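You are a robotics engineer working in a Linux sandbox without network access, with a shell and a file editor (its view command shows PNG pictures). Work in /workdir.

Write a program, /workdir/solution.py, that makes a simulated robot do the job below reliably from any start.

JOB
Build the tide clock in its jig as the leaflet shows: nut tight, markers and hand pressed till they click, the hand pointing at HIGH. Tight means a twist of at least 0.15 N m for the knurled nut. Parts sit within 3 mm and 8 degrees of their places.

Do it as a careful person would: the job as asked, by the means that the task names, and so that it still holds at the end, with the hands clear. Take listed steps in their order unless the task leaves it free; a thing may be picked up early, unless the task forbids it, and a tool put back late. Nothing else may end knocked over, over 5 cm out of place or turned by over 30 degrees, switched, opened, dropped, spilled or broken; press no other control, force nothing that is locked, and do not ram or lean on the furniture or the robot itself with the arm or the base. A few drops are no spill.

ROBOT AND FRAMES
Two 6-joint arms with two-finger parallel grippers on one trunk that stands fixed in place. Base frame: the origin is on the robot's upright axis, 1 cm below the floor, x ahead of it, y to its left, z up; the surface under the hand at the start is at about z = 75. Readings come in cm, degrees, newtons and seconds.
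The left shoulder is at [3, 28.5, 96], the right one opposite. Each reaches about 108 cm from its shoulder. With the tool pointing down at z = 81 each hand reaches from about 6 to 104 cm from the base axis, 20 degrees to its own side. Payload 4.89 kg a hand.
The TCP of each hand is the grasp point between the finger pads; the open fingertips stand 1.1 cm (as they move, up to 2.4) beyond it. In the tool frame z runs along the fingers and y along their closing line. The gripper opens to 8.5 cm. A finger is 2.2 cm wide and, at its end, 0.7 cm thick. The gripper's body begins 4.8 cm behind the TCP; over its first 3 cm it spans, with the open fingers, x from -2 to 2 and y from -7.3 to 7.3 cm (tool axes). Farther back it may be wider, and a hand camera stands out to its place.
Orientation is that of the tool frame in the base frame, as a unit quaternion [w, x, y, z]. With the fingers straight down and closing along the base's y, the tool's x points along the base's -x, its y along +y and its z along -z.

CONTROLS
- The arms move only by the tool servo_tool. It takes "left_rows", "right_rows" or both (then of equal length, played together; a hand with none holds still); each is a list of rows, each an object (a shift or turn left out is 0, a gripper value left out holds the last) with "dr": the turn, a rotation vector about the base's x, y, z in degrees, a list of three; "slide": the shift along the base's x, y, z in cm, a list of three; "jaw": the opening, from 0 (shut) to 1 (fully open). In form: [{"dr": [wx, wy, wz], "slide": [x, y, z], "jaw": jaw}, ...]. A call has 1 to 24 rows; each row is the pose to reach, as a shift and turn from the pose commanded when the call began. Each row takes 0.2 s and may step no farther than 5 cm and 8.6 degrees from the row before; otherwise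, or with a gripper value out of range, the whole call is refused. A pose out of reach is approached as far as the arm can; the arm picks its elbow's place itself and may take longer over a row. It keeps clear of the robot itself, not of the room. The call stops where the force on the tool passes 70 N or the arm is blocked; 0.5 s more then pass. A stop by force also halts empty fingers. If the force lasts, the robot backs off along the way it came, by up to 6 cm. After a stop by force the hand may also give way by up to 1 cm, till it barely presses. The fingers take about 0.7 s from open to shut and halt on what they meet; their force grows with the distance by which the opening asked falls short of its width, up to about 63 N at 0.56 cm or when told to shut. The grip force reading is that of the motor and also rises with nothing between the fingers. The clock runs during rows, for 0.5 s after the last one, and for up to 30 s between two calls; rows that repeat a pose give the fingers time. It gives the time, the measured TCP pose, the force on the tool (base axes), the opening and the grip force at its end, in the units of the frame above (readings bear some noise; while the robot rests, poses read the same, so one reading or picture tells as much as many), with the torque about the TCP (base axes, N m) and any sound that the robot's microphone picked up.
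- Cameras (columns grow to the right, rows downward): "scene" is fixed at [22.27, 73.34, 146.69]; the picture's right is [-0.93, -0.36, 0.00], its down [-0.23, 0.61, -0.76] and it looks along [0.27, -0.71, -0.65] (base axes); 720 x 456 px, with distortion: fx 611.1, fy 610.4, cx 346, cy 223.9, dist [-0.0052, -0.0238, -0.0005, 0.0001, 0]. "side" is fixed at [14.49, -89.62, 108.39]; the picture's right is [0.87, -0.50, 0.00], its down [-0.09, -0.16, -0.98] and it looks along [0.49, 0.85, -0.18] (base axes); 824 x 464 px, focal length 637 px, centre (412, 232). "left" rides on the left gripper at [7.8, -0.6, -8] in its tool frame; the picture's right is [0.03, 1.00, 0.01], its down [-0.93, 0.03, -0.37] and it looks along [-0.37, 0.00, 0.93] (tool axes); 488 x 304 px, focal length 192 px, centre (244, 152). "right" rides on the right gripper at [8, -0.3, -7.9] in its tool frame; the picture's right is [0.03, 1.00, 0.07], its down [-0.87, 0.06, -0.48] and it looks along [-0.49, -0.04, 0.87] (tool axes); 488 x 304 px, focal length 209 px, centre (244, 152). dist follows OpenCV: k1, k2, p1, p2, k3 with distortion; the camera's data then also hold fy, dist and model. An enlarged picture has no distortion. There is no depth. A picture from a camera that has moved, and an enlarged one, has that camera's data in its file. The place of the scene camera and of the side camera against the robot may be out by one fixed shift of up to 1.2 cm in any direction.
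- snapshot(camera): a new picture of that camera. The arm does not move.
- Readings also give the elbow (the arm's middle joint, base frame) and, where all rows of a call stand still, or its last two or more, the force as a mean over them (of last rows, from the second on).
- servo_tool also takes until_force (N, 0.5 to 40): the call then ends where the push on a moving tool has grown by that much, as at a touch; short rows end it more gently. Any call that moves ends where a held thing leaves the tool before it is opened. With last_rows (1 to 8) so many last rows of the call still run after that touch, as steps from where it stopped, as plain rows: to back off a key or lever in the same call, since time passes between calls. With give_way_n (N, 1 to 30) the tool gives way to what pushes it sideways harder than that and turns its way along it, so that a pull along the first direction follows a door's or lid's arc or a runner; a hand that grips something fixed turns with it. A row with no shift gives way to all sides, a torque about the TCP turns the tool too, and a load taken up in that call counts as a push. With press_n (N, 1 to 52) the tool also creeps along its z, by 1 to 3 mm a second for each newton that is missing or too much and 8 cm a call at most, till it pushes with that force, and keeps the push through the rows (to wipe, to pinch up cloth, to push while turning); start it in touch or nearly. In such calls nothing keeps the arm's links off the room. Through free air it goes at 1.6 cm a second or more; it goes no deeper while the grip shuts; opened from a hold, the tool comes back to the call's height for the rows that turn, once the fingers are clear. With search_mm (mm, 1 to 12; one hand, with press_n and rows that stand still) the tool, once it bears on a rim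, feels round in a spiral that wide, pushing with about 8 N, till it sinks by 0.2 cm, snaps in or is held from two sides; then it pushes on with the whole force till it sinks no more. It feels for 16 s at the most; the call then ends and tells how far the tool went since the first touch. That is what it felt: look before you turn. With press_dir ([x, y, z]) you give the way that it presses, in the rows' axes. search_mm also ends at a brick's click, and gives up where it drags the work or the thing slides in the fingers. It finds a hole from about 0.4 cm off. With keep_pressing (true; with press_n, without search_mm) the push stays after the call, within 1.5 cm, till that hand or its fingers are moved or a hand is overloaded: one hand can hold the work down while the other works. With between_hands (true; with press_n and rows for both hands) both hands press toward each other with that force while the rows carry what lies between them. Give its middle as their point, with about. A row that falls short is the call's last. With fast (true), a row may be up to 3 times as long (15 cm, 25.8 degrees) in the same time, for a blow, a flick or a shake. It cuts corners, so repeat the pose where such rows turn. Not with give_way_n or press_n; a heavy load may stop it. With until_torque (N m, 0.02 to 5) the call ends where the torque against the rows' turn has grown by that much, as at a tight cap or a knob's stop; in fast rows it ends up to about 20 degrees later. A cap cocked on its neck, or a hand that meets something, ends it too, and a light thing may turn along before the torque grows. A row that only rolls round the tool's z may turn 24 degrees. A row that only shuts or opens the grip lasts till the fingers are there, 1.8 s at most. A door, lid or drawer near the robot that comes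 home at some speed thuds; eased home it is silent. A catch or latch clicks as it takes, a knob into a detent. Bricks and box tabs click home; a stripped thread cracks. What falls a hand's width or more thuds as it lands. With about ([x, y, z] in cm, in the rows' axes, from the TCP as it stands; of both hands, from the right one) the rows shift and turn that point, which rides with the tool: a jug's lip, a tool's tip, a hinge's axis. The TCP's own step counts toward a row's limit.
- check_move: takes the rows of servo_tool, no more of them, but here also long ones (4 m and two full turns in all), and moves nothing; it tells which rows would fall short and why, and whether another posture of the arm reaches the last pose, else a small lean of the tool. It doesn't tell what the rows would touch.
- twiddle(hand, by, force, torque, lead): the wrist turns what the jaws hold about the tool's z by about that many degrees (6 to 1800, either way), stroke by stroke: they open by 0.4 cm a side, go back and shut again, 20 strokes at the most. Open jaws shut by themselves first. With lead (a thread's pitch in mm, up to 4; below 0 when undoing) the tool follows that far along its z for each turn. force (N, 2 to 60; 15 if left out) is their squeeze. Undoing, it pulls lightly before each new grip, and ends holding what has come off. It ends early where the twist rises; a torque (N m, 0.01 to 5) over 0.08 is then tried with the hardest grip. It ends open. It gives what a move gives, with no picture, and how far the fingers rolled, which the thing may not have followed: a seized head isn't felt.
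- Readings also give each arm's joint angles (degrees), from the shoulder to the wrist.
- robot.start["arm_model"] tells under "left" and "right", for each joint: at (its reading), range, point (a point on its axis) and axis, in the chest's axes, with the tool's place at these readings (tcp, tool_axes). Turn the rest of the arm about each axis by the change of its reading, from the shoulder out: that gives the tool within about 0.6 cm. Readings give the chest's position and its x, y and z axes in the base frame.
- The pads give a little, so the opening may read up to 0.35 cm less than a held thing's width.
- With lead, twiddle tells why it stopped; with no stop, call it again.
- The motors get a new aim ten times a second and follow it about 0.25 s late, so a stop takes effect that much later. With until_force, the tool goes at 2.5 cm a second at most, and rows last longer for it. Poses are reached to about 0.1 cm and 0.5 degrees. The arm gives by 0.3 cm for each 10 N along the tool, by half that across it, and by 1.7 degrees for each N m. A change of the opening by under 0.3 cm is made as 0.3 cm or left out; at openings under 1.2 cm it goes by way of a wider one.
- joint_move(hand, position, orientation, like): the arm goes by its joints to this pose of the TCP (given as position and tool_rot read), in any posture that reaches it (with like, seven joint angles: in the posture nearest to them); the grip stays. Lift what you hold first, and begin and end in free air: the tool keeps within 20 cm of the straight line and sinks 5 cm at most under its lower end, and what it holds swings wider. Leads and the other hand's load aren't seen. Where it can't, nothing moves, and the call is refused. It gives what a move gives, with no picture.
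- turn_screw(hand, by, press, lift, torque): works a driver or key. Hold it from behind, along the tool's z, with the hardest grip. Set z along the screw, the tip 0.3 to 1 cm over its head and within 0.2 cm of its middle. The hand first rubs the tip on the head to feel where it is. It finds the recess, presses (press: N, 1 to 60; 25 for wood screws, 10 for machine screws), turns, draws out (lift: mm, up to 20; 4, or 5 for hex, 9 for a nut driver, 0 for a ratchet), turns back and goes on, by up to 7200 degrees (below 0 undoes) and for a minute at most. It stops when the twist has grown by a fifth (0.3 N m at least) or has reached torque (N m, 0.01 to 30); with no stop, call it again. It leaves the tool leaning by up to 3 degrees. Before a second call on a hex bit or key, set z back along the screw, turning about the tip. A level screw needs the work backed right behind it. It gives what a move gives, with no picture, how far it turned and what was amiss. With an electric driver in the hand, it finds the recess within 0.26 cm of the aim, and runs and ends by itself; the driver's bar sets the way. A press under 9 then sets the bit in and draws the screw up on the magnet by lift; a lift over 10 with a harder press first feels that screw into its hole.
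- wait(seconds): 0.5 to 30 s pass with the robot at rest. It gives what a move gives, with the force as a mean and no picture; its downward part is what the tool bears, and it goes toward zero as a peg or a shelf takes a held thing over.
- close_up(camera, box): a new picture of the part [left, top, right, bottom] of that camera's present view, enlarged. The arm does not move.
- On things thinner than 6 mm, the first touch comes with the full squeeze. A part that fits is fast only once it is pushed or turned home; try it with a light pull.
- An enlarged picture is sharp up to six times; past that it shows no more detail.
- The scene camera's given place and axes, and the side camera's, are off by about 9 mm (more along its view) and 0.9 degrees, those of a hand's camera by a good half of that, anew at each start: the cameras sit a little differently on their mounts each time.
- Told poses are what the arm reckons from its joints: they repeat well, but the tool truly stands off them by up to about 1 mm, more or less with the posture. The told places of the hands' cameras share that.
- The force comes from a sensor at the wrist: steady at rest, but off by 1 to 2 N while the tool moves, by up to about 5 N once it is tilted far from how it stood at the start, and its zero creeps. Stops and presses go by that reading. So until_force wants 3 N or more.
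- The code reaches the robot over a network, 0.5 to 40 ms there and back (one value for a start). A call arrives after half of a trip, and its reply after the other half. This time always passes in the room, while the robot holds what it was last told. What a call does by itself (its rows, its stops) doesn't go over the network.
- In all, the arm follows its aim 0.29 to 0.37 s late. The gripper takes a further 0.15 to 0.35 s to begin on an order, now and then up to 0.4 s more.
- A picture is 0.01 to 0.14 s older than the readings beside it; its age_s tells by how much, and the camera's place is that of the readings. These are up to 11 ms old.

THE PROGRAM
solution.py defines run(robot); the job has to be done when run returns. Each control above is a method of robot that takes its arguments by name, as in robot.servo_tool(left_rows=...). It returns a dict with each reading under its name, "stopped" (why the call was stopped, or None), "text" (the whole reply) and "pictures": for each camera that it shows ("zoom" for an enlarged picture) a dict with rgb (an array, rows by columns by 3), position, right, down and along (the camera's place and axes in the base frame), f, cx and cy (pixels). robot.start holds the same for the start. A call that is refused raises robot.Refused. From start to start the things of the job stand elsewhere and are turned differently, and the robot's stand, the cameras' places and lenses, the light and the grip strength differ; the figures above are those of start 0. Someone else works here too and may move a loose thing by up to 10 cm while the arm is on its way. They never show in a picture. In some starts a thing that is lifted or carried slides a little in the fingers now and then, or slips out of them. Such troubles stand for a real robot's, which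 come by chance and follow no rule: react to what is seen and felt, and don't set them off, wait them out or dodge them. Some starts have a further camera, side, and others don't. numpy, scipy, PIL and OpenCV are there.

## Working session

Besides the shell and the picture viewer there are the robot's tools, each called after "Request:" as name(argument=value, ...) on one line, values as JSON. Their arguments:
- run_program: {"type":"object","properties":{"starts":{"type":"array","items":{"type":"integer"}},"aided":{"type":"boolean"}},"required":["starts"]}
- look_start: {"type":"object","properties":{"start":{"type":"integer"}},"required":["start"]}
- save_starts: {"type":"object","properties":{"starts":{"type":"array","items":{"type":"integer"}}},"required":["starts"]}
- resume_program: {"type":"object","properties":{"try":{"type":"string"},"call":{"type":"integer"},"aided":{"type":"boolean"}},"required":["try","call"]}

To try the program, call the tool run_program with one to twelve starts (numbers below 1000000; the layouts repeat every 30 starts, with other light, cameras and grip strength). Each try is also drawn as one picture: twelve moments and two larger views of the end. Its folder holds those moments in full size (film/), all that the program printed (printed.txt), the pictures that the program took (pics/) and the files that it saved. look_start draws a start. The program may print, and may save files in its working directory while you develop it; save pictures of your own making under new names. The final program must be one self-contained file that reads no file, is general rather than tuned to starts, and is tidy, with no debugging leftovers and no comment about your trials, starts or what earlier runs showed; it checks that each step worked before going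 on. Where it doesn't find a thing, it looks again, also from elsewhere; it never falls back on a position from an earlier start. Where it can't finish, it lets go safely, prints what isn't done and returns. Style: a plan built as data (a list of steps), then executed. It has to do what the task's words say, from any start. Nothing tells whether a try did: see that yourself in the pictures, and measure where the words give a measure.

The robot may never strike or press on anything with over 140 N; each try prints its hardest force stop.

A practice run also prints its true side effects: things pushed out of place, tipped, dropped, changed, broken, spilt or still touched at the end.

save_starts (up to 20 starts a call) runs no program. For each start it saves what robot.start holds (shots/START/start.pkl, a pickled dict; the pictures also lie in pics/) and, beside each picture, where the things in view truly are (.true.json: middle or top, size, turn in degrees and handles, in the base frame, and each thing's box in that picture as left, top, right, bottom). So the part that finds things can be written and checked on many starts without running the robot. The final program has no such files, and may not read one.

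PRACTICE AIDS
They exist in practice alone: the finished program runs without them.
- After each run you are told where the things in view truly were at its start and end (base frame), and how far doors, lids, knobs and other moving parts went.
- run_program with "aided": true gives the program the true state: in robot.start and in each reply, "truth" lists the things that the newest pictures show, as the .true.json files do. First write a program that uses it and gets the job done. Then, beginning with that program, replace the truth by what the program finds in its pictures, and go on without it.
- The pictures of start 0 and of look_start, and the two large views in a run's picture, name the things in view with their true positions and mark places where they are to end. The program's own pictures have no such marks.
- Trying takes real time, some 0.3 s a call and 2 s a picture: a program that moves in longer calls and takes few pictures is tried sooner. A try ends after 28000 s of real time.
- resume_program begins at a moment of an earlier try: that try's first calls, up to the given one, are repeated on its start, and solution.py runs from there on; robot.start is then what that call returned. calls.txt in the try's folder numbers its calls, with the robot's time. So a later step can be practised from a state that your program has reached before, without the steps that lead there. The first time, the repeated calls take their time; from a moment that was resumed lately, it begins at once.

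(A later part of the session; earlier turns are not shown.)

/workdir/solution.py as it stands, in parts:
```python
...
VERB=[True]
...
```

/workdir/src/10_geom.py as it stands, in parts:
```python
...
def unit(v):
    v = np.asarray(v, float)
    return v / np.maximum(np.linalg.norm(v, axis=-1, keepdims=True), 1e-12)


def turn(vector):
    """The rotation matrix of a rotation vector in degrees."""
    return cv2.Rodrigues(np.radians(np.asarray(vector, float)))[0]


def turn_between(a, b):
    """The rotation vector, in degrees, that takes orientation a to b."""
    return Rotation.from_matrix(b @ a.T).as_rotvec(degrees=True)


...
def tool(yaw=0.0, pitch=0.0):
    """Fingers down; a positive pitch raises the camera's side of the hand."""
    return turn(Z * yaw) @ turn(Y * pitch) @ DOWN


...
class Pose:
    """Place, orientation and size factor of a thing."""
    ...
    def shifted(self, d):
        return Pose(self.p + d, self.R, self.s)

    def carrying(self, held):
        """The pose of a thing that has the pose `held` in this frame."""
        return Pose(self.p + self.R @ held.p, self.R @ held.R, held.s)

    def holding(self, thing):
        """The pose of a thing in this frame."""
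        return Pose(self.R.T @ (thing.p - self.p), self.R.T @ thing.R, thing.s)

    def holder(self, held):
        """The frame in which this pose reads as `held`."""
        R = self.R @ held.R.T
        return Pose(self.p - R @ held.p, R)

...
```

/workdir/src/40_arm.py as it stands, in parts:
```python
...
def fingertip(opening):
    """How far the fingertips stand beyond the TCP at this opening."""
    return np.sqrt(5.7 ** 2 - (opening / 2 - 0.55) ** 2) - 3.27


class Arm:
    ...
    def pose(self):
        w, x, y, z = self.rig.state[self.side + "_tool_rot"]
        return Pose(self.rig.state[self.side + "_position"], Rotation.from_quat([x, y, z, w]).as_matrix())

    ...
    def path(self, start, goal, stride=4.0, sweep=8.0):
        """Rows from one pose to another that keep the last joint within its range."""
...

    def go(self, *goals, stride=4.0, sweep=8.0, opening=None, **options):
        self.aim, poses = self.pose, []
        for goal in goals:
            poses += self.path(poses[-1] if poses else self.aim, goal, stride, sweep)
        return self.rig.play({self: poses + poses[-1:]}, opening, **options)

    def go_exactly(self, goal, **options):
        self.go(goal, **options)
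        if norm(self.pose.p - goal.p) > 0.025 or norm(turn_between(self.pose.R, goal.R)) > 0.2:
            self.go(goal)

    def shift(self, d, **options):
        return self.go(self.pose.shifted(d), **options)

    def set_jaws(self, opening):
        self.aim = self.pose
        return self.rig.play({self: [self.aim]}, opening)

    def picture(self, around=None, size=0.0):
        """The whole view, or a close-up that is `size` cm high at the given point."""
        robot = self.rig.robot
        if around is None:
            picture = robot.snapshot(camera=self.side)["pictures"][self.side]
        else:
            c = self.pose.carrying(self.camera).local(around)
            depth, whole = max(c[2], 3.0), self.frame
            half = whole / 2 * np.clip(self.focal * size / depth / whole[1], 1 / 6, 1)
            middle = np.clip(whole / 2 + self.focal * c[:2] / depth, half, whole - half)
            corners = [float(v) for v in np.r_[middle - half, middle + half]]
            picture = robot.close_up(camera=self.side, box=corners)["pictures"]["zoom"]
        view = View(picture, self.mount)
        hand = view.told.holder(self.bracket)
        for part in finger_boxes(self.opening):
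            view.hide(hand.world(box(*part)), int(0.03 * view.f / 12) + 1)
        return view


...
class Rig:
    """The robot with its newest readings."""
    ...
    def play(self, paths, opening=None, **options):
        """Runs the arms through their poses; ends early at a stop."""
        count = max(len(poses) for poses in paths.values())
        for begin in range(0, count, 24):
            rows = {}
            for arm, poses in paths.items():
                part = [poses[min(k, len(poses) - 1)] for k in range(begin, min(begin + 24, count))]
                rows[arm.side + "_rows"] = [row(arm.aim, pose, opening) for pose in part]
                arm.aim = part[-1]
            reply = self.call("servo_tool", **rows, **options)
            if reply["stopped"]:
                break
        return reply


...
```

```bash
cd /workdir && for f in util core mont m truths trace t1 e3 e5; do echo "#### $f"; cat dev/$f.py; done
```

```text
#### util
import json,glob,numpy as np,cv2,os,sys
from PIL import Image
sys.path.insert(0,'/workdir/dev'); sys.path.insert(0,'/workdir')
from mont import mont,load
def lp(path):
    path=path.replace('.png','').replace('.json','')
    d=json.load(open(path+'.json'))
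    for k in('position','right','down','along'): d[k]=np.array(d[k])
    d['rgb']=np.array(Image.open(path+'.png').convert('RGB')); d['name']=os.path.basename(path)
    return d
def pics(run,pat='*'):
    return [lp(p) for p in sorted(glob.glob(f'/workdir/runs/{run}/pics/{pat}.png'),key=lambda s:int(os.path.basename(s).split('_')[0]))]
def stitch(ps):
    f=ps[0]['f']
    x0=min(-p['cx']*f/p['f'] for p in ps);y0=min(-p['cy']*f/p['f'] for p in ps)
    x1=max((p['rgb'].shape[1]-p['cx'])*f/p['f'] for p in ps);y1=max((p['rgb'].shape[0]-p['cy'])*f/p['f'] for p in ps)
    M=np.zeros((int(y1-y0)+1,int(x1-x0)+1,3),np.uint8)
    for p in ps:
        s=f/p['f']
        A=np.array([[s,0,-p['cx']*s-x0],[0,s,-p['cy']*s-y0]])
        cv2.warpAffine(p['rgb'],A,M.shape[1::-1],dst=M,borderMode=cv2.BORDER_TRANSPARENT)
    return M
def save(a,name): Image.fromarray(np.ascontiguousarray(a)).save('/workdir/v/'+name)
def draw(v,items,up=1,crop=None,gain=1.):
    "items: list of (pose, edges)"
    im=np.clip(v.rgb*gain,0,255).astype(np.uint8)
    im=cv2.resize(im,None,fx=up,fy=up,interpolation=cv2.INTER_CUBIC)
    for pose,edges in items:
        for loc,n in edges:
            if len(loc)==0: continue
            for u in (v.project(pose.world(loc))+.5)*up-.5:
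                i,j=int(round(u[1])),int(round(u[0]))
                if 0<=i<im.shape[0] and 0<=j<im.shape[1]: im[i,j]=(255,0,255)
    if crop is not None:
        c=(v.project(np.array(crop[0]))*up).astype(int);h=int(crop[1]*v.pixels_per_cm(np.array(crop[0]))*up/2)
        im=cv2.getRectSubPix(im,(2*h,2*h),(float(c[0]),float(c[1])))
    return np.ascontiguousarray(im[::-1,::-1])
#### core
import glob as _g
for _f in sorted(_g.glob('/workdir/src/*.py')): exec(compile(open(_f).read(),_f,'exec'))
np.set_printoptions(precision=3,suppress=True,linewidth=170)
def top(views,F,xr,yr,res,grid=1,gain=1.3):
    xs=np.arange(xr[1],xr[0],-res);ys=np.arange(yr[1],yr[0],-res)
    M=np.zeros((len(xs),len(ys),3),np.float32)
    for v in views:
        im,ok=v.flat(F,xs,ys);M[ok]=im[ok]
    M=np.clip(M*gain,0,255).astype(np.uint8)
    if grid:
      for x in np.arange(np.ceil(xr[0]/grid)*grid,xr[1],grid):
        r=int(round((xr[1]-x)/res))
        cv2.putText(M,f'{x:g}',(0,r+4),0,.35,(255,0,255),1)
        for y in np.arange(np.ceil(yr[0]/grid)*grid,yr[1],grid):
            c=int(round((yr[1]-y)/res));M[max(r-1,0):r+1,max(c-1,0):c+1]=(255,0,255)
            cv2.putText(M,f'{y:g}',(c-6,10),0,.35,(255,0,255),1)
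    return M
#### mont
import pickle,sys,numpy as np,cv2
from PIL import Image
def load(s): return pickle.load(open(f'/workdir/shots/{s}/start.pkl','rb'))
def mont(ims,cols,path,size=None):
    if size is None: size=(max(i.shape[1] for i in ims),max(i.shape[0] for i in ims))
    rows=(len(ims)+cols-1)//cols
    M=np.zeros((rows*size[1],cols*size[0],3),np.uint8)
    for k,i in enumerate(ims):
        if i.ndim==2: i=np.dstack([i]*3)
        s=min(size[0]/i.shape[1],size[1]/i.shape[0])
        if s!=1: i=cv2.resize(i,(int(i.shape[1]*s),int(i.shape[0]*s)),interpolation=cv2.INTER_AREA if s<1 else cv2.INTER_CUBIC)
        r,c=divmod(k,cols)
        M[r*size[1]:r*size[1]+i.shape[0],c*size[0]:c*size[0]+i.shape[1]]=i
    Image.fromarray(M).save(path)
if __name__=='__main__':
  for b in range(5):
    ims=[]
    for s in range(b*6,b*6+6):
        d=load(s); im=d['pictures']['scene']['rgb'].copy()
        cv2.putText(im,str(s),(5,30),0,1,(255,255,0),2); ims.append(im)
    mont(ims,2,f'/workdir/v/scene{b}.png')
  for s in range(40):
    d=load(s)
    print(s,d['left_position'],d['right_position'],[(k,v['rgb'].shape[:2],v['f']) for k,v in d['pictures'].items()],d['pictures']['scene']['position'],d['chest position'])
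#### m
import sys;sys.path.insert(0,'/workdir/dev')
from util import *
a=sys.argv[1].split('.');run=glob.glob(f'/workdir/runs/{int(a[0]):03d}_'+(f'start{a[1]}' if len(a)>1 else '*'))[0]
fs=[f for f in sorted(glob.glob(f'{run}/pics/*.png'),key=lambda s:int(os.path.basename(s).split('_')[0])) if '/000_' not in f]
ims=[]
for a in sys.argv[3:]:
    for n in range(int(a.split(':')[0]),int(a.split(':')[-1])+1):
        if n>=len(fs): break
        im=np.array(Image.open(fs[n]).convert('RGB'))
        if im.shape[1]==488: im=im[::-1,::-1].copy()
        cv2.putText(im,str(n%len(fs)),(3,18),0,.6,(255,255,0),2); ims.append(im)
print(len(fs))
c=int(sys.argv[2]); w=min(488,1600//c)
mont(ims,c,'/workdir/v/m.png',size=(w,w*304//488))
#### truths
import json,glob
def truth(s):
    T={}
    for f in glob.glob(f'/workdir/shots/{s}/pics/*.true.json'):
        for t in json.load(open(f))['things']:
            T[(t['name'],tuple(t['centre']))]=t
    return list(T.values())
if __name__=='__main__':
  for s in range(40):
    T=truth(s)
    o=[]
    for t in sorted(T,key=lambda t:t['name']):
        if t['name']!='sea glass marker': o.append(f"{t['name'].split()[-1]} {t['centre']} y{t['yaw']:.0f} t{t['tilt']} {t['size']}")
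    m=[t for t in T if t['name']=='sea glass marker']
    print(s,'; '.join(o))
    print('     ',len(m),{tuple(t['size']) for t in m},{t['centre'][2] for t in m if not t['tilt']},[(t['centre'],t['tilt']) for t in m if t['tilt']])
#### trace

# ---- dev tracing
import pickle as _pk
np.set_printoptions(precision=2,suppress=True,linewidth=200)
_call=Rig.call
VERB=[True]
def _tcall(self,control,**kw):
    r=_call(self,control,**kw)
    extra={k:v for k,v in r.items() if not k.startswith(('left_','right_','chest','left j','right j')) and k not in('text','pictures','truth','time_s') and v is not None}
    if extra.get('stopped'): extra={k:v for k,v in extra.items() if not k.startswith('stopped ')};extra['stopped']=extra['stopped'].replace('the force on the tool changed by as much as was asked','FORCE').split('; the commanded')[0]
    o={k:v for k,v in kw.items() if not k.endswith('_rows')}
    if extra or VERB[0]:
        s=f"  . t{r['time_s']} {control if control!='servo_tool' else ''} {o or ''}"
        for a in self.arms:
            if a.side+'_rows' in kw or kw.get('hand')==a.side: s+=f" {a.side[0].upper()}{a.pose.p} F{a.force} T{a.torque} w{a.opening} g{r[a.side+'_grasp_force']}"
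        print(s,extra or '')
    return r
Rig.call=_tcall
#### t1
from util import *
from core import *
from truths import truth
ims=[]
for s in (0,1,2):
    t=[x for x in truth(s) if x['name']=='tide dial'][0]
    V=[View(p) for p in pics(f'005_start{s}','*zoom')]
    D=spot_dial(V[1:5],80.);D,sc=orient_dial(V[1:5],D)
    print(s,D.p,D.yaw,D.s*18,sc,t['centre'],t['yaw']+90,t['size'][0])
    Js=spot_boards(V[0],76,[JIG_HALF*D.s]*2);print([(j.p,j.yaw) for j in Js])
    J=Js[0];J=Pose(J.p-Z,turn(Z*((J.yaw+45)%90-45)))
    ims.append(top([V[5],V[0]],J,(-30,45),(-65,50),.15,10,1))
mont(ims,2,'/workdir/v/m.png')
#### e3
def tr(robot,name,cam='scene'):
    t=robot.snapshot(camera=cam)['truth']; print('TRUTH',[(x['centre'],x['yaw'],x['tilt'],x['foot_top_z']) for x in t if name in x['name']])
J=Pose([59.84,8.06,76.09],turn(Z*1.75))
def run(robot):
    rig=Rig(robot);L,R=rig.arms
    for w in (0,2.5,5.6):
        L.go(Pose([44,8,79],tool()),opening=w); L.shift(-Z*3,stride=.15,until_force=4)
        print('tip',w,L.pose.p[2]-75,fingertip(w))
    L.shift(-Z*.3);L.shift(-Z*.3);L.shift(Z*8)
    M=Pose([39.98,18.04,74.98],turn(Z*103.8))
    g=Pose(M.p+Z*(.75+fingertip(5.6)),tool(M.yaw))
    L.go_exactly(g.shifted(Z*6),opening=7);L.go(g);L.set_jaws(5.2)
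    held=L.pose.holding(M);L.shift(Z*7)
    g=J.holder(held);L.go(g.shifted(Z*6));L.go_exactly(g.shifted(Z*1));L.go(g.shifted(-Z*.3),stride=.15,until_force=5)
    print('dz',L.pose.p-g.p);L.set_jaws(6.6);L.shift(Z*12);tr(robot,'movement','left')
    D=Pose([58.28,31.425,80.3],turn(Z*76.46))
    def hold(side,inward,lean,press):
        Rm=turn(Z*side)@turn(Y*lean)@tool(0 if inward else 180)
        c=np.array([1.1 if inward else -1.1,0,fingertip(7)-.6])
        return Pose(turn(Z*side)@np.array([9.1-press,0,-1.16])-Rm@c,Rm)
    def hands(D,press): return {L:D.carrying(hold(0,True,12,press)),R:D.carrying(hold(180,False,12,press))}
    H=hands(D,-1.2)
    for a in (L,R): print(a.reaches(H[a]),a.roll(H[a]));a.go(H[a].shifted(Z*12),opening=7);a.go_exactly(H[a])
    G=J.shifted(Z*2.76)
    up=D.shifted(Z*4);ov=Pose([*G.p[:2],up.p[2]],G.R)
    way=[Pose(up.p+(ov.p-up.p)*t,turn(Z*(D.yaw+(G.yaw-D.yaw)*t))) for t in np.linspace(0,1,22)]
    r=robot.check_move(**{a.side+'_rows':[row(a.pose,hands(q,0)[a]) for q in way[::3]+[G]] for a in (L,R)});print({k:v for k,v in r.items() if k not in('truth',)})
    for a in(L,R): a.aim=a.pose
    for press in(-.3,-.1,.1,.3,.5,.7):
        rig.play({a:[h]*2 for a,h in hands(D,press).items()})
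        if norm(L.force)>15: break
    print('press',press)
    def carry(way,**o): rig.play({a:[hands(q,press)[a] for q in way] for a in(L,R)},**o)
    carry([D.shifted(Z*z) for z in np.linspace(.5,4,8)]);L.picture();R.picture();tr(robot,'tide dial')
    carry(way[:11]);carry(way[11:]);tr(robot,'tide dial')
    carry([G.shifted(Z*z) for z in (4.8,4.3,3.8,3.8)]);L.picture();R.picture();tr(robot,'tide dial')
    robot.close_up(camera='side',box=[270,240,450,350])
    carry([G.shifted(Z*z) for z in np.linspace(3.6,-.4,22)],until_force=6);tr(robot,'tide dial')
    for a in(L,R): a.aim=a.pose
    rig.play({a:[a.pose.shifted(unit((a.pose.p-G.p)*[1,1,0])*k) for k in(.3,.6,1,1.5)] for a in (L,R)})
    R.shift(Z*15);L.shift(Z*15);tr(robot,'tide dial','left');L.go(Pose([40,45,105],tool()))
#### e5
def run(robot):
    rig=Rig(robot);L,R=rig.arms;VERB[0]=False
    T=robot.start['truth'];g=lambda n:[t for t in T if n in t['name']][0]
    m=g('movement');M=Pose([*m['centre'][:2],m['foot_top_z'][0]],turn(Z*(m['yaw']+90)),m['size'][0]/5.4);c=M.world([-1.15,0,0])
    def touch(A,p,name):
        A.go(Pose([p[0],p[1],95],tool()),opening=0);A.go(Pose(p+Z*3.2,tool()));A.shift(-Z*2,stride=.1,until_force=4);print(name,A.pose.p[2]-2.37,'truth',p[2]);A.shift(Z*12)
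    def look(A,p,size,pitch,dist=20):
        Rm=tool(0,pitch);A.go(Pose(p-Rm@A.camera.world([0,-.15*dist,dist]),Rm),opening=8.5);A.picture(p,size)
    touch(L,np.array([*c[:2],m['foot_top_z'][1]]),'pin top')
    look(L,c+Z*2,9,-25)
    L.go(Pose(c+Z*12,tool(M.yaw)));L.shift(-Z*9.3)
    for w in (5.9,5.5,5.1,0): L.set_jaws(w*M.s);print('mov',m['size'],w*M.s,L.opening,rig.state['left_grasp_force'])
    L.set_jaws(8);L.shift(Z*15)
    d=g('tide dial');look(L,np.array(d['centre']),24,25,27);L.go(Pose([40,45,105],tool()))
    for n in ('nut','marker'):
        t=g(n);p=np.array([*t['centre'][:2],t['foot_top_z'][1]]);touch(R,p,n);look(R,p,5,25)
        R.go(Pose(p+Z*10,tool()),opening=3);R.shift(-Z*8.3)
        for w in (t['size'][0]-.1,t['size'][0]-.45,0): R.set_jaws(w);print(n,t['size'],w,R.opening,rig.state['right_grasp_force'])
        R.set_jaws(3);R.shift(Z*15)
```

View /workdir/start0/pics/000_scene.png

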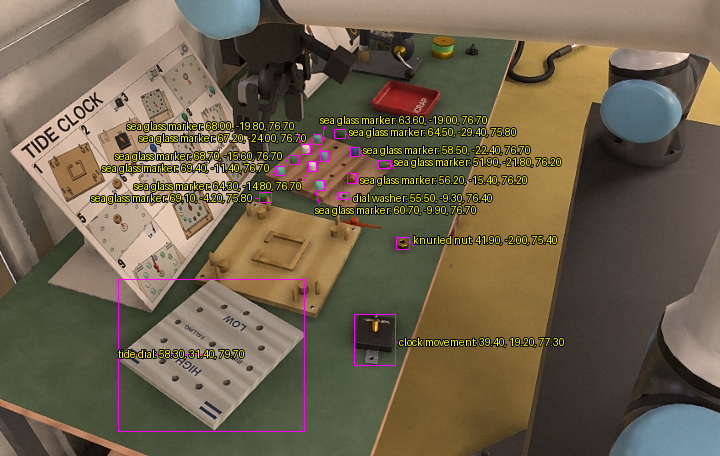

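```bash
cd /workdir && python dev/m.py 5.0 3 0:9 && cp v/m.png v/a.png && python dev/m.py 8.0 3 0:5 && cp v/m.png v/b.png; ls runs/004_start0/pics | wc -l
```

```text
10
6
138
```

View /workdir/v/a.png

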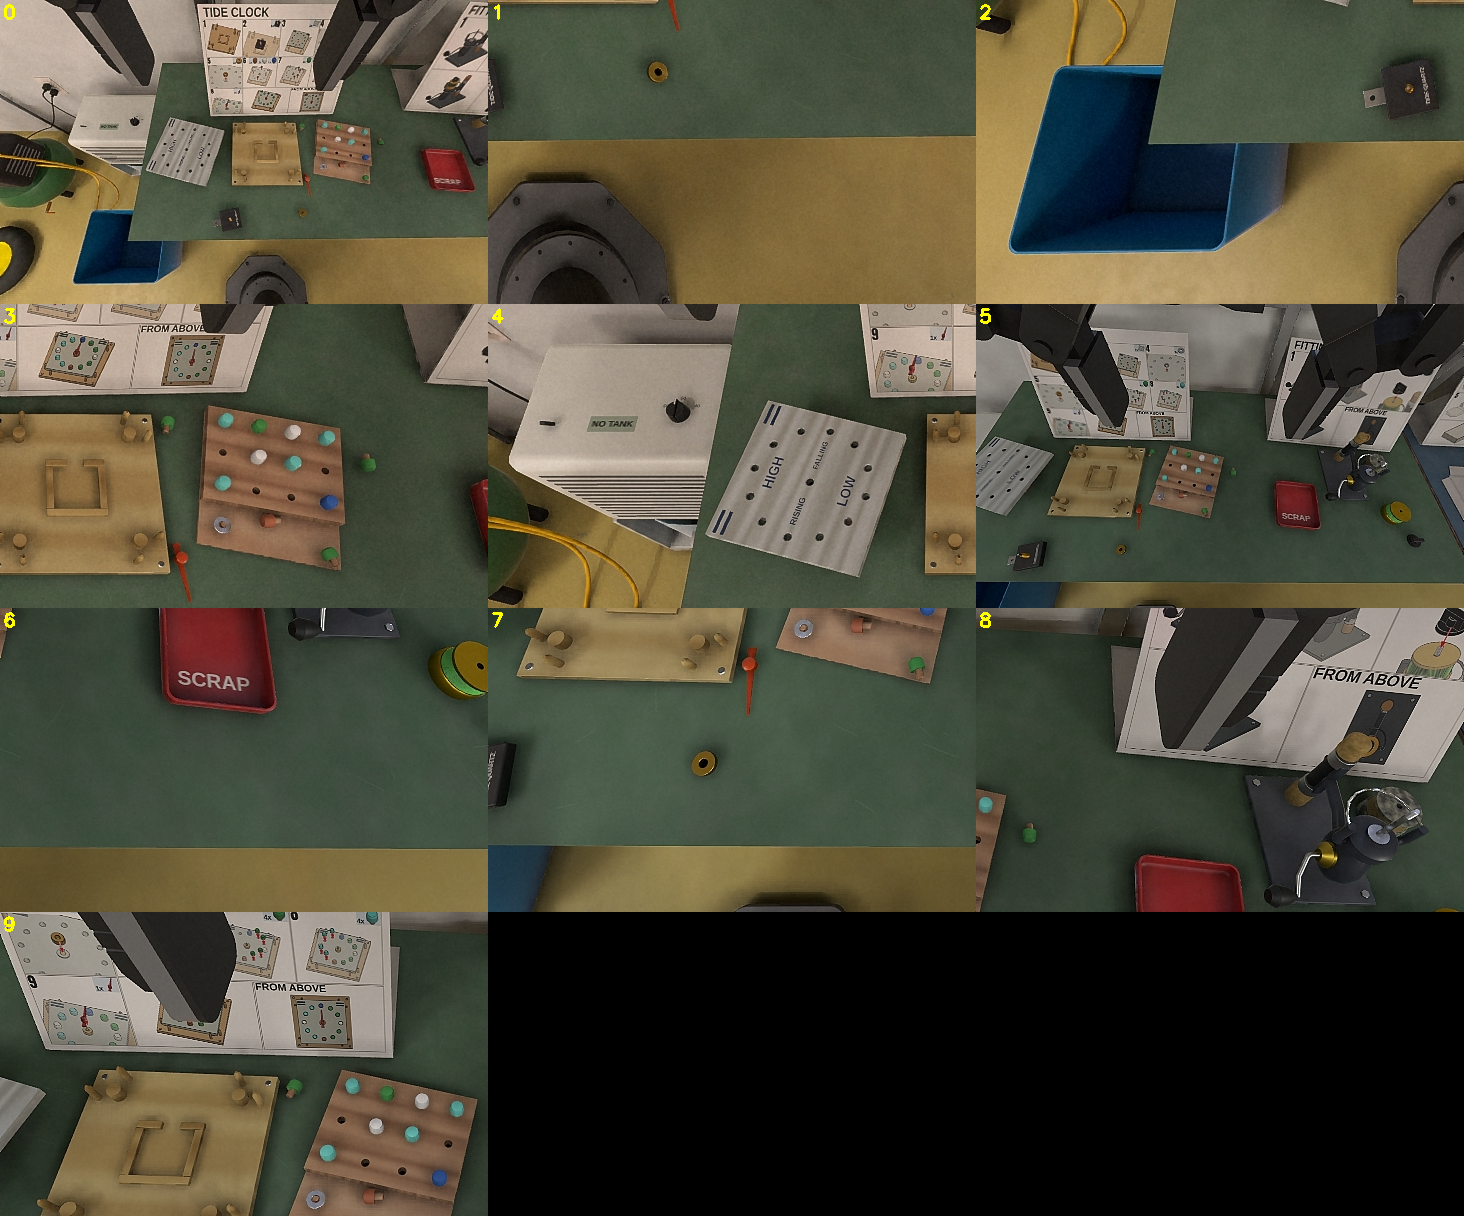

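View /workdir/v/b.png

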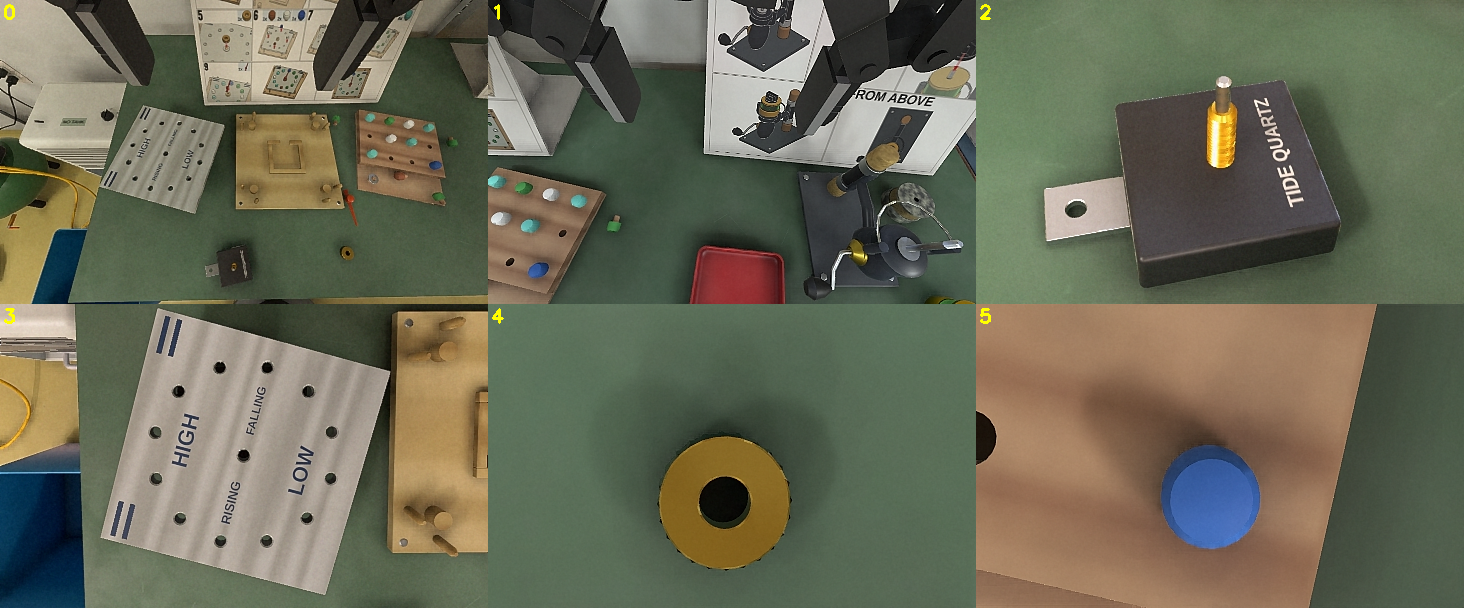

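```bash
cd /workdir && cat dev/e4.py; head -c 5000 runs/007_start0/printed.txt; echo; tail -5 runs/007_start0/calls.txt | cut -c1-300
```

```text
def run(robot):
    rig=Rig(robot);L,R=rig.arms;VERB[0]=False
    def to(p,Rm=None,stride=4,hold=1,tag='',**o):
        g=Pose(p,L.aim.R if Rm is None else Rm)
        ps=L.path(L.aim,g,stride);rig.play({L:ps+ps[-1:]*hold},**o)
        print(tag,np.array(p),'err mm',10*(L.pose.p-g.p),'deg',turn_between(g.R,L.pose.R),rig.state['left_joint angles'])
    to([60,8,90],tool())
    for k in range(3): to([60,8,90],tag='same')
    for k in range(2): rig.call('wait',seconds=2);print(L.pose.p)
    for k in range(1,8): to([60,8,90-k*.5],tag='down')
    for k in range(1,7): to([60+.03*k,8,86.5],tag='+x')
    for k in range(1,9): to([60.18-.03*k,8,86.5],tag='-x')
    for k in range(1,7): to([59.94,8+.03*k,86.5],tag='+y')
    for k in range(1,7): to([59.94,8.18,86.5-.1*k],tag='-z')
    for k in range(2):
        to([60,8,90],tag='up');to([60,8,86],tag='dn');to([60,8,85],stride=.15,tag='slow',until_force=5)
 [60  8 90] err mm [ 0.3 -0.6 -0.1] deg [-0.23  0.23  0.  ] [20.0, 26.1, 0.0, 94.4, 120.4, 89.7, 20.0]
same [60  8 90] err mm [ 0.4 -0.4  0.1] deg [-0.23  0.23  0.  ] [20.0, 26.1, 0.0, 94.5, 120.4, 89.7, 20.0]
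same [60  8 90] err mm [ 0.4 -0.4  0.1] deg [-0.23  0.23  0.  ] [20.0, 26.1, 0.0, 94.5, 120.4, 89.7, 20.0]
same [60  8 90] err mm [ 0.3 -0.4  0.1] deg [-0.23  0.23  0.  ] [20.0, 26.1, 0.0, 94.5, 120.4, 89.7, 20.0]
[60.04  7.96 90.01]
[60.04  7.96 90.01]
down [60.   8.  89.5] err mm [ 0.1 -0.5  0. ] deg [-0.23  0.23  0.  ] [20.0, 26.4, 0.0, 94.8, 121.1, 89.7, 20.0]
down [60.  8. 89.] err mm [ 0.1 -0.6  0. ] deg [-0.23  0.23  0.  ] [20.0, 26.8, 0.0, 95.1, 121.8, 89.7, 20.0]
down [60.   8.  88.5] err mm [ 0.1 -0.5 -0.3] deg [-0.23  0.23  0.  ] [20.0, 27.2, 0.0, 95.4, 122.4, 89.7, 20.0]
down [60.  8. 88.] err mm [ 0.4 -0.5  0. ] deg [-0.23  0.23  0.  ] [20.0, 27.6, 0.0, 95.7, 123.1, 89.7, 20.0]
down [60.   8.  87.5] err mm [ 0.3 -0.6 -0.4] deg [-0.23  0.23  0.  ] [20.0, 27.9, 0.0, 95.9, 123.8, 89.7, 20.0]
down [60.  8. 87.] err mm [ 0.2 -0.8 -0.1] deg [-0.23  0.23  0.  ] [20.0, 28.3, 0.0, 96.2, 124.4, 89.7, 20.0]
down [60.   8.  86.5] err mm [ 0.1 -0.7  0. ] deg [-0.23  0.23  0.  ] [20.0, 28.7, 0.0, 96.5, 125.0, 89.7, 20.0]
+x [60.03  8.   86.5 ] err mm [-0.1 -0.8  0.1] deg [-0.23  0.23  0.  ] [20.0, 28.7, 0.0, 96.5, 125.0, 89.7, 20.0]
+x [60.06  8.   86.5 ] err mm [ 0.4 -0.4 -0.1] deg [-0.23  0.23 -0.  ] [19.9, 28.7, 0.0, 96.4, 125.0, 89.7, 20.0]
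+x [60.09  8.   86.5 ] err mm [ 0.1 -0.4 -0.1] deg [-0.23  0.23  0.  ] [20.0, 28.7, 0.0, 96.4, 125.0, 89.7, 20.0]
+x [60.12  8.   86.5 ] err mm [-0.2 -0.4 -0.1] deg [-0.23  0.23 -0.  ] [20.0, 28.7, 0.0, 96.4, 125.0, 89.7, 20.0]
+x [60.15  8.   86.5 ] err mm [-0.5 -0.4 -0.1] deg [-0.23  0.23  0.  ] [20.0, 28.7, 0.0, 96.4, 125.0, 89.7, 20.0]
+x [60.18  8.   86.5 ] err mm [0.3 0.2 0.1] deg [-0.23  0.23  0.  ] [19.9, 28.8, 0.0, 96.2, 124.9, 89.7, 19.9]
-x [60.15  8.   86.5 ] err mm [0.5 0.2 0.1] deg [-0.23  0.23  0.  ] [19.9, 28.8, 0.0, 96.2, 124.9, 89.7, 19.9]
-x [60.12  8.   86.5 ] err mm [ 0.  -0.2  0. ] deg [-0.23  0.23  0.  ] [20.0, 28.7, 0.0, 96.4, 125.0, 89.7, 20.0]
-x [60.09  8.   86.5 ] err mm [ 0.3 -0.2  0. ] deg [-0.23  0.23  0.  ] [20.0, 28.7, 0.0, 96.4, 125.0, 89.7, 20.0]
-x [60.06  8.   86.5 ] err mm [ 0.6 -0.2  0. ] deg [-0.23  0.23  0.  ] [20.0, 28.7, 0.0, 96.4, 125.0, 89.7, 20.0]
-x [60.03  8.   86.5 ] err mm [ 0.9 -0.2  0. ] deg [-0.23  0.23  0.  ] [20.0, 28.7, 0.0, 96.4, 125.0, 89.7, 20.0]
-x [60.   8.  86.5] err mm [ 0.  -0.6  0.1] deg [-0.23  0.23  0.  ] [20.0, 28.7, 0.0, 96.5, 125.0, 89.7, 20.0]
-x [59.97  8.   86.5 ] err mm [ 0.4 -0.6  0.1] deg [-0.23  0.23  0.  ] [20.0, 28.7, 0.0, 96.5, 125.0, 89.7, 20.0]
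-x [59.94  8.   86.5 ] err mm [ 0.7 -0.6  0.1] deg [-0.23  0.23  0.  ] [20.0, 28.7, 0.0, 96.5, 125.0, 89.7, 20.0]
+y [59.94  8.03 86.5 ] err mm [ 0.3  0.1 -0.1] deg [-0.23  0.23  0.  ] [19.9, 28.6, 0.0, 96.6, 125.1, 89.7, 20.0]
+y [59.94  8.06 86.5 ] err mm [ 0.3 -0.2 -0.1] deg [-0.23  0.23  0.  ] [19.9, 28.6, 0.0, 96.6, 125.1, 89.7, 20.0]
+y [59.94  8.09 86.5 ] err mm [ 0.3 -0.5 -0.1] deg [-0.23  0.23  0.  ] [19.9, 28.6, 0.0, 96.6, 125.1, 89.7, 20.0]
+y [59.94  8.12 86.5 ] err mm [ 0.3 -0.8 -0.1] deg [-0.23  0.23  0.  ] [19.9, 28.6, 0.0, 96.6, 125.1, 89.7, 20.0]
+y [59.94  8.15 86.5 ] err mm [-0.1 -0.1  0.1] deg [-0.23  0.23  0.  ] [19.9, 28.5, 0.0, 96.8, 125.2, 89.7, 19.9]
+y [59.94  8.18 86.5 ] err mm [-0.2 -0.4  0. ] deg [-0.23  0.23  0.  ] [19.9, 28.5, 0.0, 96.8, 125.2, 89.7, 19.9]
-z [59.94  8.18 86.4 ] err mm [ 0.  -0.4 -0.2] deg [-0.23  0.23  0.  ] [19.9, 28.6, 0.0, 96.8, 125.3, 89.7, 19.9]
-z [59.94  8.18 86.3 ] err mm [-0.1 -0.6  0. ] deg [-0.23  0.23  0.  ] [19.9, 28.7, 0.0, 96.9, 125.4, 89.7, 19.9]
-z [59.94  8.18 86.2 ] err mm [-0.2 -0.5  0. ] deg [-0.23  0.23  0.  ] [19.9, 28.7, 0.0, 96.9, 125.6, 89.7, 19.9]
-z [59.94  8.18 86.1 ] err mm [-0.1 -0.4  0. ] deg [-0.23  0.23  0.  ] [19.9, 28.8, 0.0, 97.0, 125.7, 89.7, 19.9]
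-z [59.94  8.18 86.  ] err mm [ 0.  -0.5 -0.2] deg [-0.23  0.23  0.  ] [19.9, 28.9, 0.0, 97.0, 125.8, 89.7, 19.9]
-z [59.94  8.18 85.9 ] err mm [ 0.  -0.6 -0.3] deg [-0.23  0.23  0.  ] [19.9, 29.0, 0.0, 97.1, 126.0, 89.7, 19.9]
up [60  8 90] err mm [-0.2 -0.5 -0.1] deg [-0.23  0.23  0.  ] [20.0, 26.1, 0.0, 94.5, 120.5, 89.7, 20.0]
dn [60  8 86] err mm [-0.5 -0.7 -0.7] deg [0. 0. 0.] [20.2, 29.0, 0.0, 96.9, 126.0, 90.1, 20.2]
slow [60  8 85] err mm [ 0.1 -0.5  0.3] deg [-0.   -0.11  0.  ] [20.1, 29.8, 0.0, 97.3, 127.2, 90.1, 20.2]
up [60  8 90] err mm [-0.2 -0.1 -0.1] deg [-0.   -0.11  0.  ] [20.1, 26.0, 0.0, 94.6, 120.7, 90.1, 20.2]
dn [60  8 86] err mm [-0.2 -0.4 -0.5] deg [-0.   -0.11  0.  ] [20.1, 29.1, 0.0, 96.8, 125.9, 90.1, 20.2]
slow [60  8 85] err mm [ 0.2 -0.5  0. ] deg [-0.   -0.11  0.  ] [20.1, 29.9, 0.0, 97.3, 127.2, 90.1, 20.2]

43 46.0 s servo_tool
44 48.2 s servo_tool
45 49.4 s servo_tool
46 50.4 s servo_tool
47 52.6 s servo_tool
```

```bash
cd /workdir && python - <<'E'
s=open('src/40_arm.py').read()
a=s.index("    def go(self, *goals"); b=s.index("    def picture(")
s=s[:a]+'''    def go(self, *goals, stride=4.0, sweep=8.0, opening=None, **options):
        poses = []
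        for goal in goals:
            poses += self.path(poses[-1] if poses else self.aim, goal, stride, sweep)
        return self.rig.play({self: poses + poses[-1:]}, opening, **options)

    def align(self, goal, **options):
        """Goes to a pose in free air and corrects what the joints' friction leaves."""
        self.go(goal, **options)
        for _ in range(3):
            if norm(self.pose.p - goal.p) < 0.04 and norm(turn_between(self.pose.R, goal.R)) < 0.35:
                break
            self.aim = self.aim.towards(self.pose, 0.65)
            self.go(goal)

    def shift(self, d, **options):
        return self.go(self.aim.shifted(d), **options)

    def set_jaws(self, opening):
        return self.rig.play({self: [self.aim]}, opening)

'''+s[b:]
s=s.replace('''            if reply["stopped"]:
                break
''','''            if reply["stopped"] or "press_n" in options:
                for arm in paths:
                    arm.aim = arm.pose
                break
''')
open('src/40_arm.py','w').write(s)
s=open('src/10_geom.py').read()
s=s.replace('''    def carrying(self''','''    def towards(self, other, share):
        return Pose(self.p + share * (other.p - self.p), turn(share * turn_between(self.R, other.R)) @ self.R, self.s)

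    def carrying(self''')
open('src/10_geom.py','w').write(s)
E
cat > dev/build.sh <<'E'
#!/bin/bash
# build.sh [dev files...]: all of src, then the dev files
cd /workdir; cat src/*.py > solution.py
for f in "$@"; do cat dev/$f.py >> solution.py; done
python -m py_compile solution.py && wc -l solution.py
E
chmod +x dev/build.sh
cat > dev/e6.py <<'E'
def tr(robot,name,cam='scene'):
    t=robot.snapshot(camera=cam)['truth']; print('TRUTH',[(x['centre'],x['yaw'],x['tilt'],x['foot_top_z']) for x in t if name in x['name']])
J=Pose([59.80,8.05,76.09],turn(Z*1.75))
def run(robot):
    rig=Rig(robot);L,R=rig.arms;VERB[0]=False
    M=Pose([39.66,18.08,74.98],turn(Z*103.))
    g=Pose(M.p+Z*(.75+fingertip(5.4)),tool(M.yaw))
    L.align(g.shifted(Z*6),opening=7);L.align(g);L.set_jaws(4.9)
    held=L.pose.holding(M);held.p[1]=0;L.shift(Z*7)
    g=J.holder(held);L.go(g.shifted(Z*6));L.align(g.shifted(Z*.9));L.go(g.shifted(-Z*.3),stride=.15,until_force=5)
    print('dz',L.pose.p-g.p);L.set_jaws(6.6);L.shift(Z*12);tr(robot,'movement','left')
    D=Pose([58.27,31.43,80.3],turn(Z*76.46))
    def hold(side,inward,lean,press):
        Rm=turn(Z*side)@turn(Y*lean)@tool(0 if inward else 180)
        c=np.array([1.1 if inward else -1.1,0,fingertip(7)-.6])
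        return Pose(turn(Z*side)@np.array([8.7-press,0,-1.16])-Rm@c,Rm)
    def hands(D,press): return {L:D.carrying(hold(0,True,12,press)),R:D.carrying(hold(180,False,12,press))}
    H=hands(D,-1.2)
    for a in (L,R): a.go(H[a].shifted(Z*12),opening=7);a.align(H[a])
    VERB[0]=True
    for press in(-.1,.1,.3):
        rig.play({a:[h]*2 for a,h in hands(D,press).items()})
    G=J.shifted(Z*2.71)
    up=D.shifted(Z*4);ov=Pose([*G.p[:2],up.p[2]],G.R)
    way=[up.towards(ov,t) for t in np.linspace(0,1,22)]
    def carry(way,**o): rig.play({a:[hands(q,press)[a] for q in way] for a in(L,R)},**o)
    carry([D.shifted(Z*z) for z in np.linspace(.5,4,8)])
    carry(way)
    carry([G.shifted(Z*z) for z in (4.8,4.3,3.8,3.8)]);tr(robot,'tide dial')
    carry([G.shifted(Z*z) for z in np.linspace(3.6,-.4,22)],until_force=6);tr(robot,'tide dial')
    for a in(L,R): a.aim=a.pose
    rig.play({a:[a.pose.shifted(unit((a.pose.p-G.p)*[1,1,0])*k) for k in(.3,.6,1,1.5)] for a in (L,R)})
    R.shift(Z*15);L.shift(Z*15);tr(robot,'tide dial','left')
    L.go(Pose([57,19,88],tool(-60,-25)),opening=8.5)
    def spy(size=7): L.picture(G.p+Z,size)
    # washer
    W=Pose([55.5,-9.3,76.3]);g=Pose(W.p+Z*(fingertip(2)-.15),tool())
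    R.go(g.shifted(Z*8),opening=3.2);R.align(g.shifted(Z*2));R.picture(W.p,5);R.align(g);R.set_jaws(1.6);held=R.pose.holding(W);held.p[1]=0
    R.shift(Z*9);R.picture(R.pose.carrying(held).p,5)
    g=Pose(G.p).holder(held);R.go(g.shifted(Z*6));R.align(g.shifted(Z*2.4));R.picture(G.p+Z*2,5);spy()
    R.go(g,stride=.2,until_force=4);print('dz',R.pose.p-g.p);spy();R.shift(Z*.1);R.set_jaws(3.2);R.shift(Z*8);spy();tr(robot,'washer','left')
    # nut
    W=Pose([41.9,-2.0,75.0]);g=Pose(W.p+Z*(fingertip(2)+.2),tool())
    R.go(g.shifted(Z*10),opening=3.2);R.align(g);R.set_jaws(1.6);held=R.pose.holding(W);held.p[1]=0
    R.shift(Z*10);R.picture(R.pose.carrying(held).p,5)
    g=Pose(G.p).holder(held);R.go(g.shifted(Z*6));R.align(g.shifted(Z*2.4));R.picture(G.p+Z*2,5);spy()
    R.go(g,stride=.15,until_force=4);print('dz',R.pose.p-g.p,'nutpose',g.p);spy()
E
dev/build.sh trace e6
```

```text
762 solution.py
```

Request:
run_program(starts=[0], aided=true)

```text
start 0: the program ran to its end; ended at 104 s after 80 calls; force stops 0; side effects: tide nut is still touched; picture: runs/009_start0/film.png
truly, at the start (base frame, cm): clock movement middle [39.4, 19.2, 77.3], turned 13.0 degrees; tide dial middle [58.3, 31.4, 79.7], turned -14.0 degrees; dial washer middle [55.5, -9.3, 76.4], turned -176.0 degrees; sea glass marker middle [58.5, -22.4, 76.7], turned -84.0 degrees; sea glass marker middle [51.9, -21.8, 76.2], turned 117.0 degrees; sea glass marker middle [64.5, -29.4, 75.8], turned -3.0 degrees; sea glass marker middle [64.3, -14.8, 76.7], turned -51.0 degrees; sea glass marker middle [68.7, -15.6, 76.7], turned -166.0 degrees; sea glass marker middle [69.1, -4.2, 75.8], turned 69.0 degrees; sea glass marker middle [56.2, -15.4, 76.2], turned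 2.0 degrees; sea glass marker middle [67.2, -24.0, 76.7], turned -150.0 degrees; sea glass marker middle [69.4, -11.4, 76.7], turned 20.0 degrees; sea glass marker middle [68.0, -19.8, 76.7], turned -25.0 degrees; sea glass marker middle [60.7, -9.9, 76.7], turned -138.0 degrees; sea glass marker middle [63.6, -19.0, 76.7], turned 121.0 degrees; knurled nut middle [41.9, -2.0, 75.4], turned 170.0 degrees
truly, at the end (base frame, cm): clock movement middle [61.0, 8.1, 78.5], turned -88.0 degrees; tide dial middle [59.9, 8.1, 78.3], turned -88.0 degrees; dial washer middle [59.8, 8.1, 78.9], turned -179.0 degrees; sea glass marker middle [58.5, -22.4, 76.7], turned -84.0 degrees; sea glass marker middle [51.6, -20.9, 76.2], turned 112.0 degrees; sea glass marker middle [64.5, -29.4, 75.8], turned -3.0 degrees; sea glass marker middle [64.3, -14.8, 76.7], turned -51.0 degrees; sea glass marker middle [68.7, -15.6, 76.7], turned -166.0 degrees; sea glass marker middle [69.1, -4.2, 75.8], turned 69.0 degrees; sea glass marker middle [56.7, -15.3, 76.2], turned 3.0 degrees; sea glass marker middle [67.2, -24.0, 76.7], turned -150.0 degrees; sea glass marker middle [69.4, -11.4, 76.7], turned 20.0 degrees; sea glass marker middle [68.0, -19.8, 76.7], turned -25.0 degrees; sea glass marker middle [60.7, -9.9, 76.7], turned -138.0 degrees; sea glass marker middle [63.6, -19.0, 76.7], turned 121.0 degrees; knurled nut middle [59.8, 8.0, 80.1], turned 170.0 degrees
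32 80.62] F[-0.7 -0.8 -0.9] T[ 0.12 -0.09  0.01] w3.24 g0.0 
  . t67.5   R[55.46 -9.29 80.49] F[-1.  -0.9 -0.9] T[ 0.13 -0.15  0.01] w3.24 g0.1 
  . t68.6   R[55.45 -9.25 78.5 ] F[-0.3 -0.8 -0.4] T[ 0.12 -0.02  0.01] w3.24 g0.1 
  . t69.6   R[55.53 -9.36 78.62] F[ 0.4 -0.9 -0.1] T[ 0.13  0.05 -0.02] w3.24 g0.1 
  . t70.6   R[55.49 -9.25 78.54] F[ 0.2 -1.1 -0.2] T[ 0.16  0.04 -0.01] w3.24 g0.0 
  . t71.6   R[55.49 -9.26 78.54] F[ 0.5 -1.4 -0.3] T[0.2  0.09 0.  ] w3.24 g0.1 
  . t73.1   R[55.49 -9.26 78.55] F[ 0.2 -1.2 -0.2] T[ 0.17  0.05 -0.01] w1.99 g34.9 
  . t74.5   R[55.49 -9.31 87.58] F[-0.9 -1.4 -0.6] T[ 0.19 -0.12 -0.01] w1.99 g34.8 
  . t76.3   R[59.79  8.03 87.04] F[ 0.5 -1.6 -0.7] T[ 0.22  0.08 -0.01] w1.99 g34.9 
  . t77.3   R[59.78  8.04 83.44] F[-0.6 -0.5 -0.6] T[ 0.08 -0.09  0.  ] w1.99 g34.8 
  . t80.8  {'until_force': 4} R[59.8   8.06 81.27] F[-0.8 -1.4 -0.3] T[ 0.21 -0.09  0.02] w1.99 g34.8 {'stopped': 'stopped in row 14 (right hand): FORCE'}
dz [0.01 0.03 0.22]
  . t81.8   R[59.8   8.07 81.38] F[-0.8 -1.4 -0.5] T[ 0.18 -0.11  0.01] w1.99 g34.7 
  . t83.1   R[59.8   8.07 81.38] F[-0.4 -1.3 -0.7] T[ 0.17 -0.06  0.01] w3.2 g0.0 
  . t84.3   R[59.81  8.07 89.43] F[ 0.1 -0.7 -1.3] T[0.1  0.02 0.  ] w3.2 g0.0 
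TRUTH [([59.8, 8.0, 78.9], -179.0, 0, [78.8, 79.0])]
  . t86.3   R[41.97 -2.04 87.6 ] F[ 0.4 -1.  -0.7] T[0.17 0.06 0.01] w3.2 g0.1 
  . t87.8   R[41.94 -2.03 77.61] F[-0.2 -1.2 -1.2] T[ 0.17 -0.03  0.01] w3.2 g0.0 
  . t88.8   R[41.94 -2.03 77.63] F[-0.2 -1.1 -1.2] T[ 0.16 -0.02  0.01] w3.2 g0.0 
  . t89.8   R[41.8  -1.95 77.62] F[-0.4 -0.2 -1.6] T[ 0.03 -0.06  0.  ] w3.2 g0.0 
  . t90.8   R[41.95 -2.03 77.62] F[-0.4  0.  -0.1] T[-0.01 -0.04  0.02] w3.2 g0.0 
  . t92.8   R[41.96 -2.03 77.61] F[ 0.1 -0.4 -0.3] T[0.06 0.   0.02] w2.11 g38.5 
  . t94.2   R[41.9  -2.03 87.6 ] F[-1.  -0.8 -1.5] T[ 0.12 -0.14  0.  ] w2.11 g38.5 
  . t96.3   R[59.85  8.05 87.36] F[ 0.1 -0.5 -1.3] T[0.05 0.03 0.  ] w2.11 g37.8 
  . t97.3   R[59.82  8.08 83.77] F[ 0.  -0.8 -0.8] T[ 0.11 -0.01  0.01] w2.11 g37.9 
  . t98.3   R[59.94  8.09 83.77] F[-0.7 -0.7 -0.4] T[ 0.1  -0.1   0.01] w2.11 g38.6 
  . t99.3   R[59.85  8.07 83.86] F[-0.5 -1.3 -0.6] T[ 0.19 -0.07  0.01] w2.11 g38.1 
  . t100.3   R[59.85  8.07 83.86] F[-0.5 -1.4 -1. ] T[ 0.2  -0.08  0.  ] w2.11 g38.4 
  . t103.8  {'until_force': 4} R[59.86  8.09 82.28] F[ 0.9 -0.9 -0.7] T[0.22 0.08 0.  ] w2.11 g37.9 {'stopped': 'stopped in row 14 (right hand): FORCE'}
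dz [-0.    0.02  0.87] nutpose [59.86  8.07 81.41]
```

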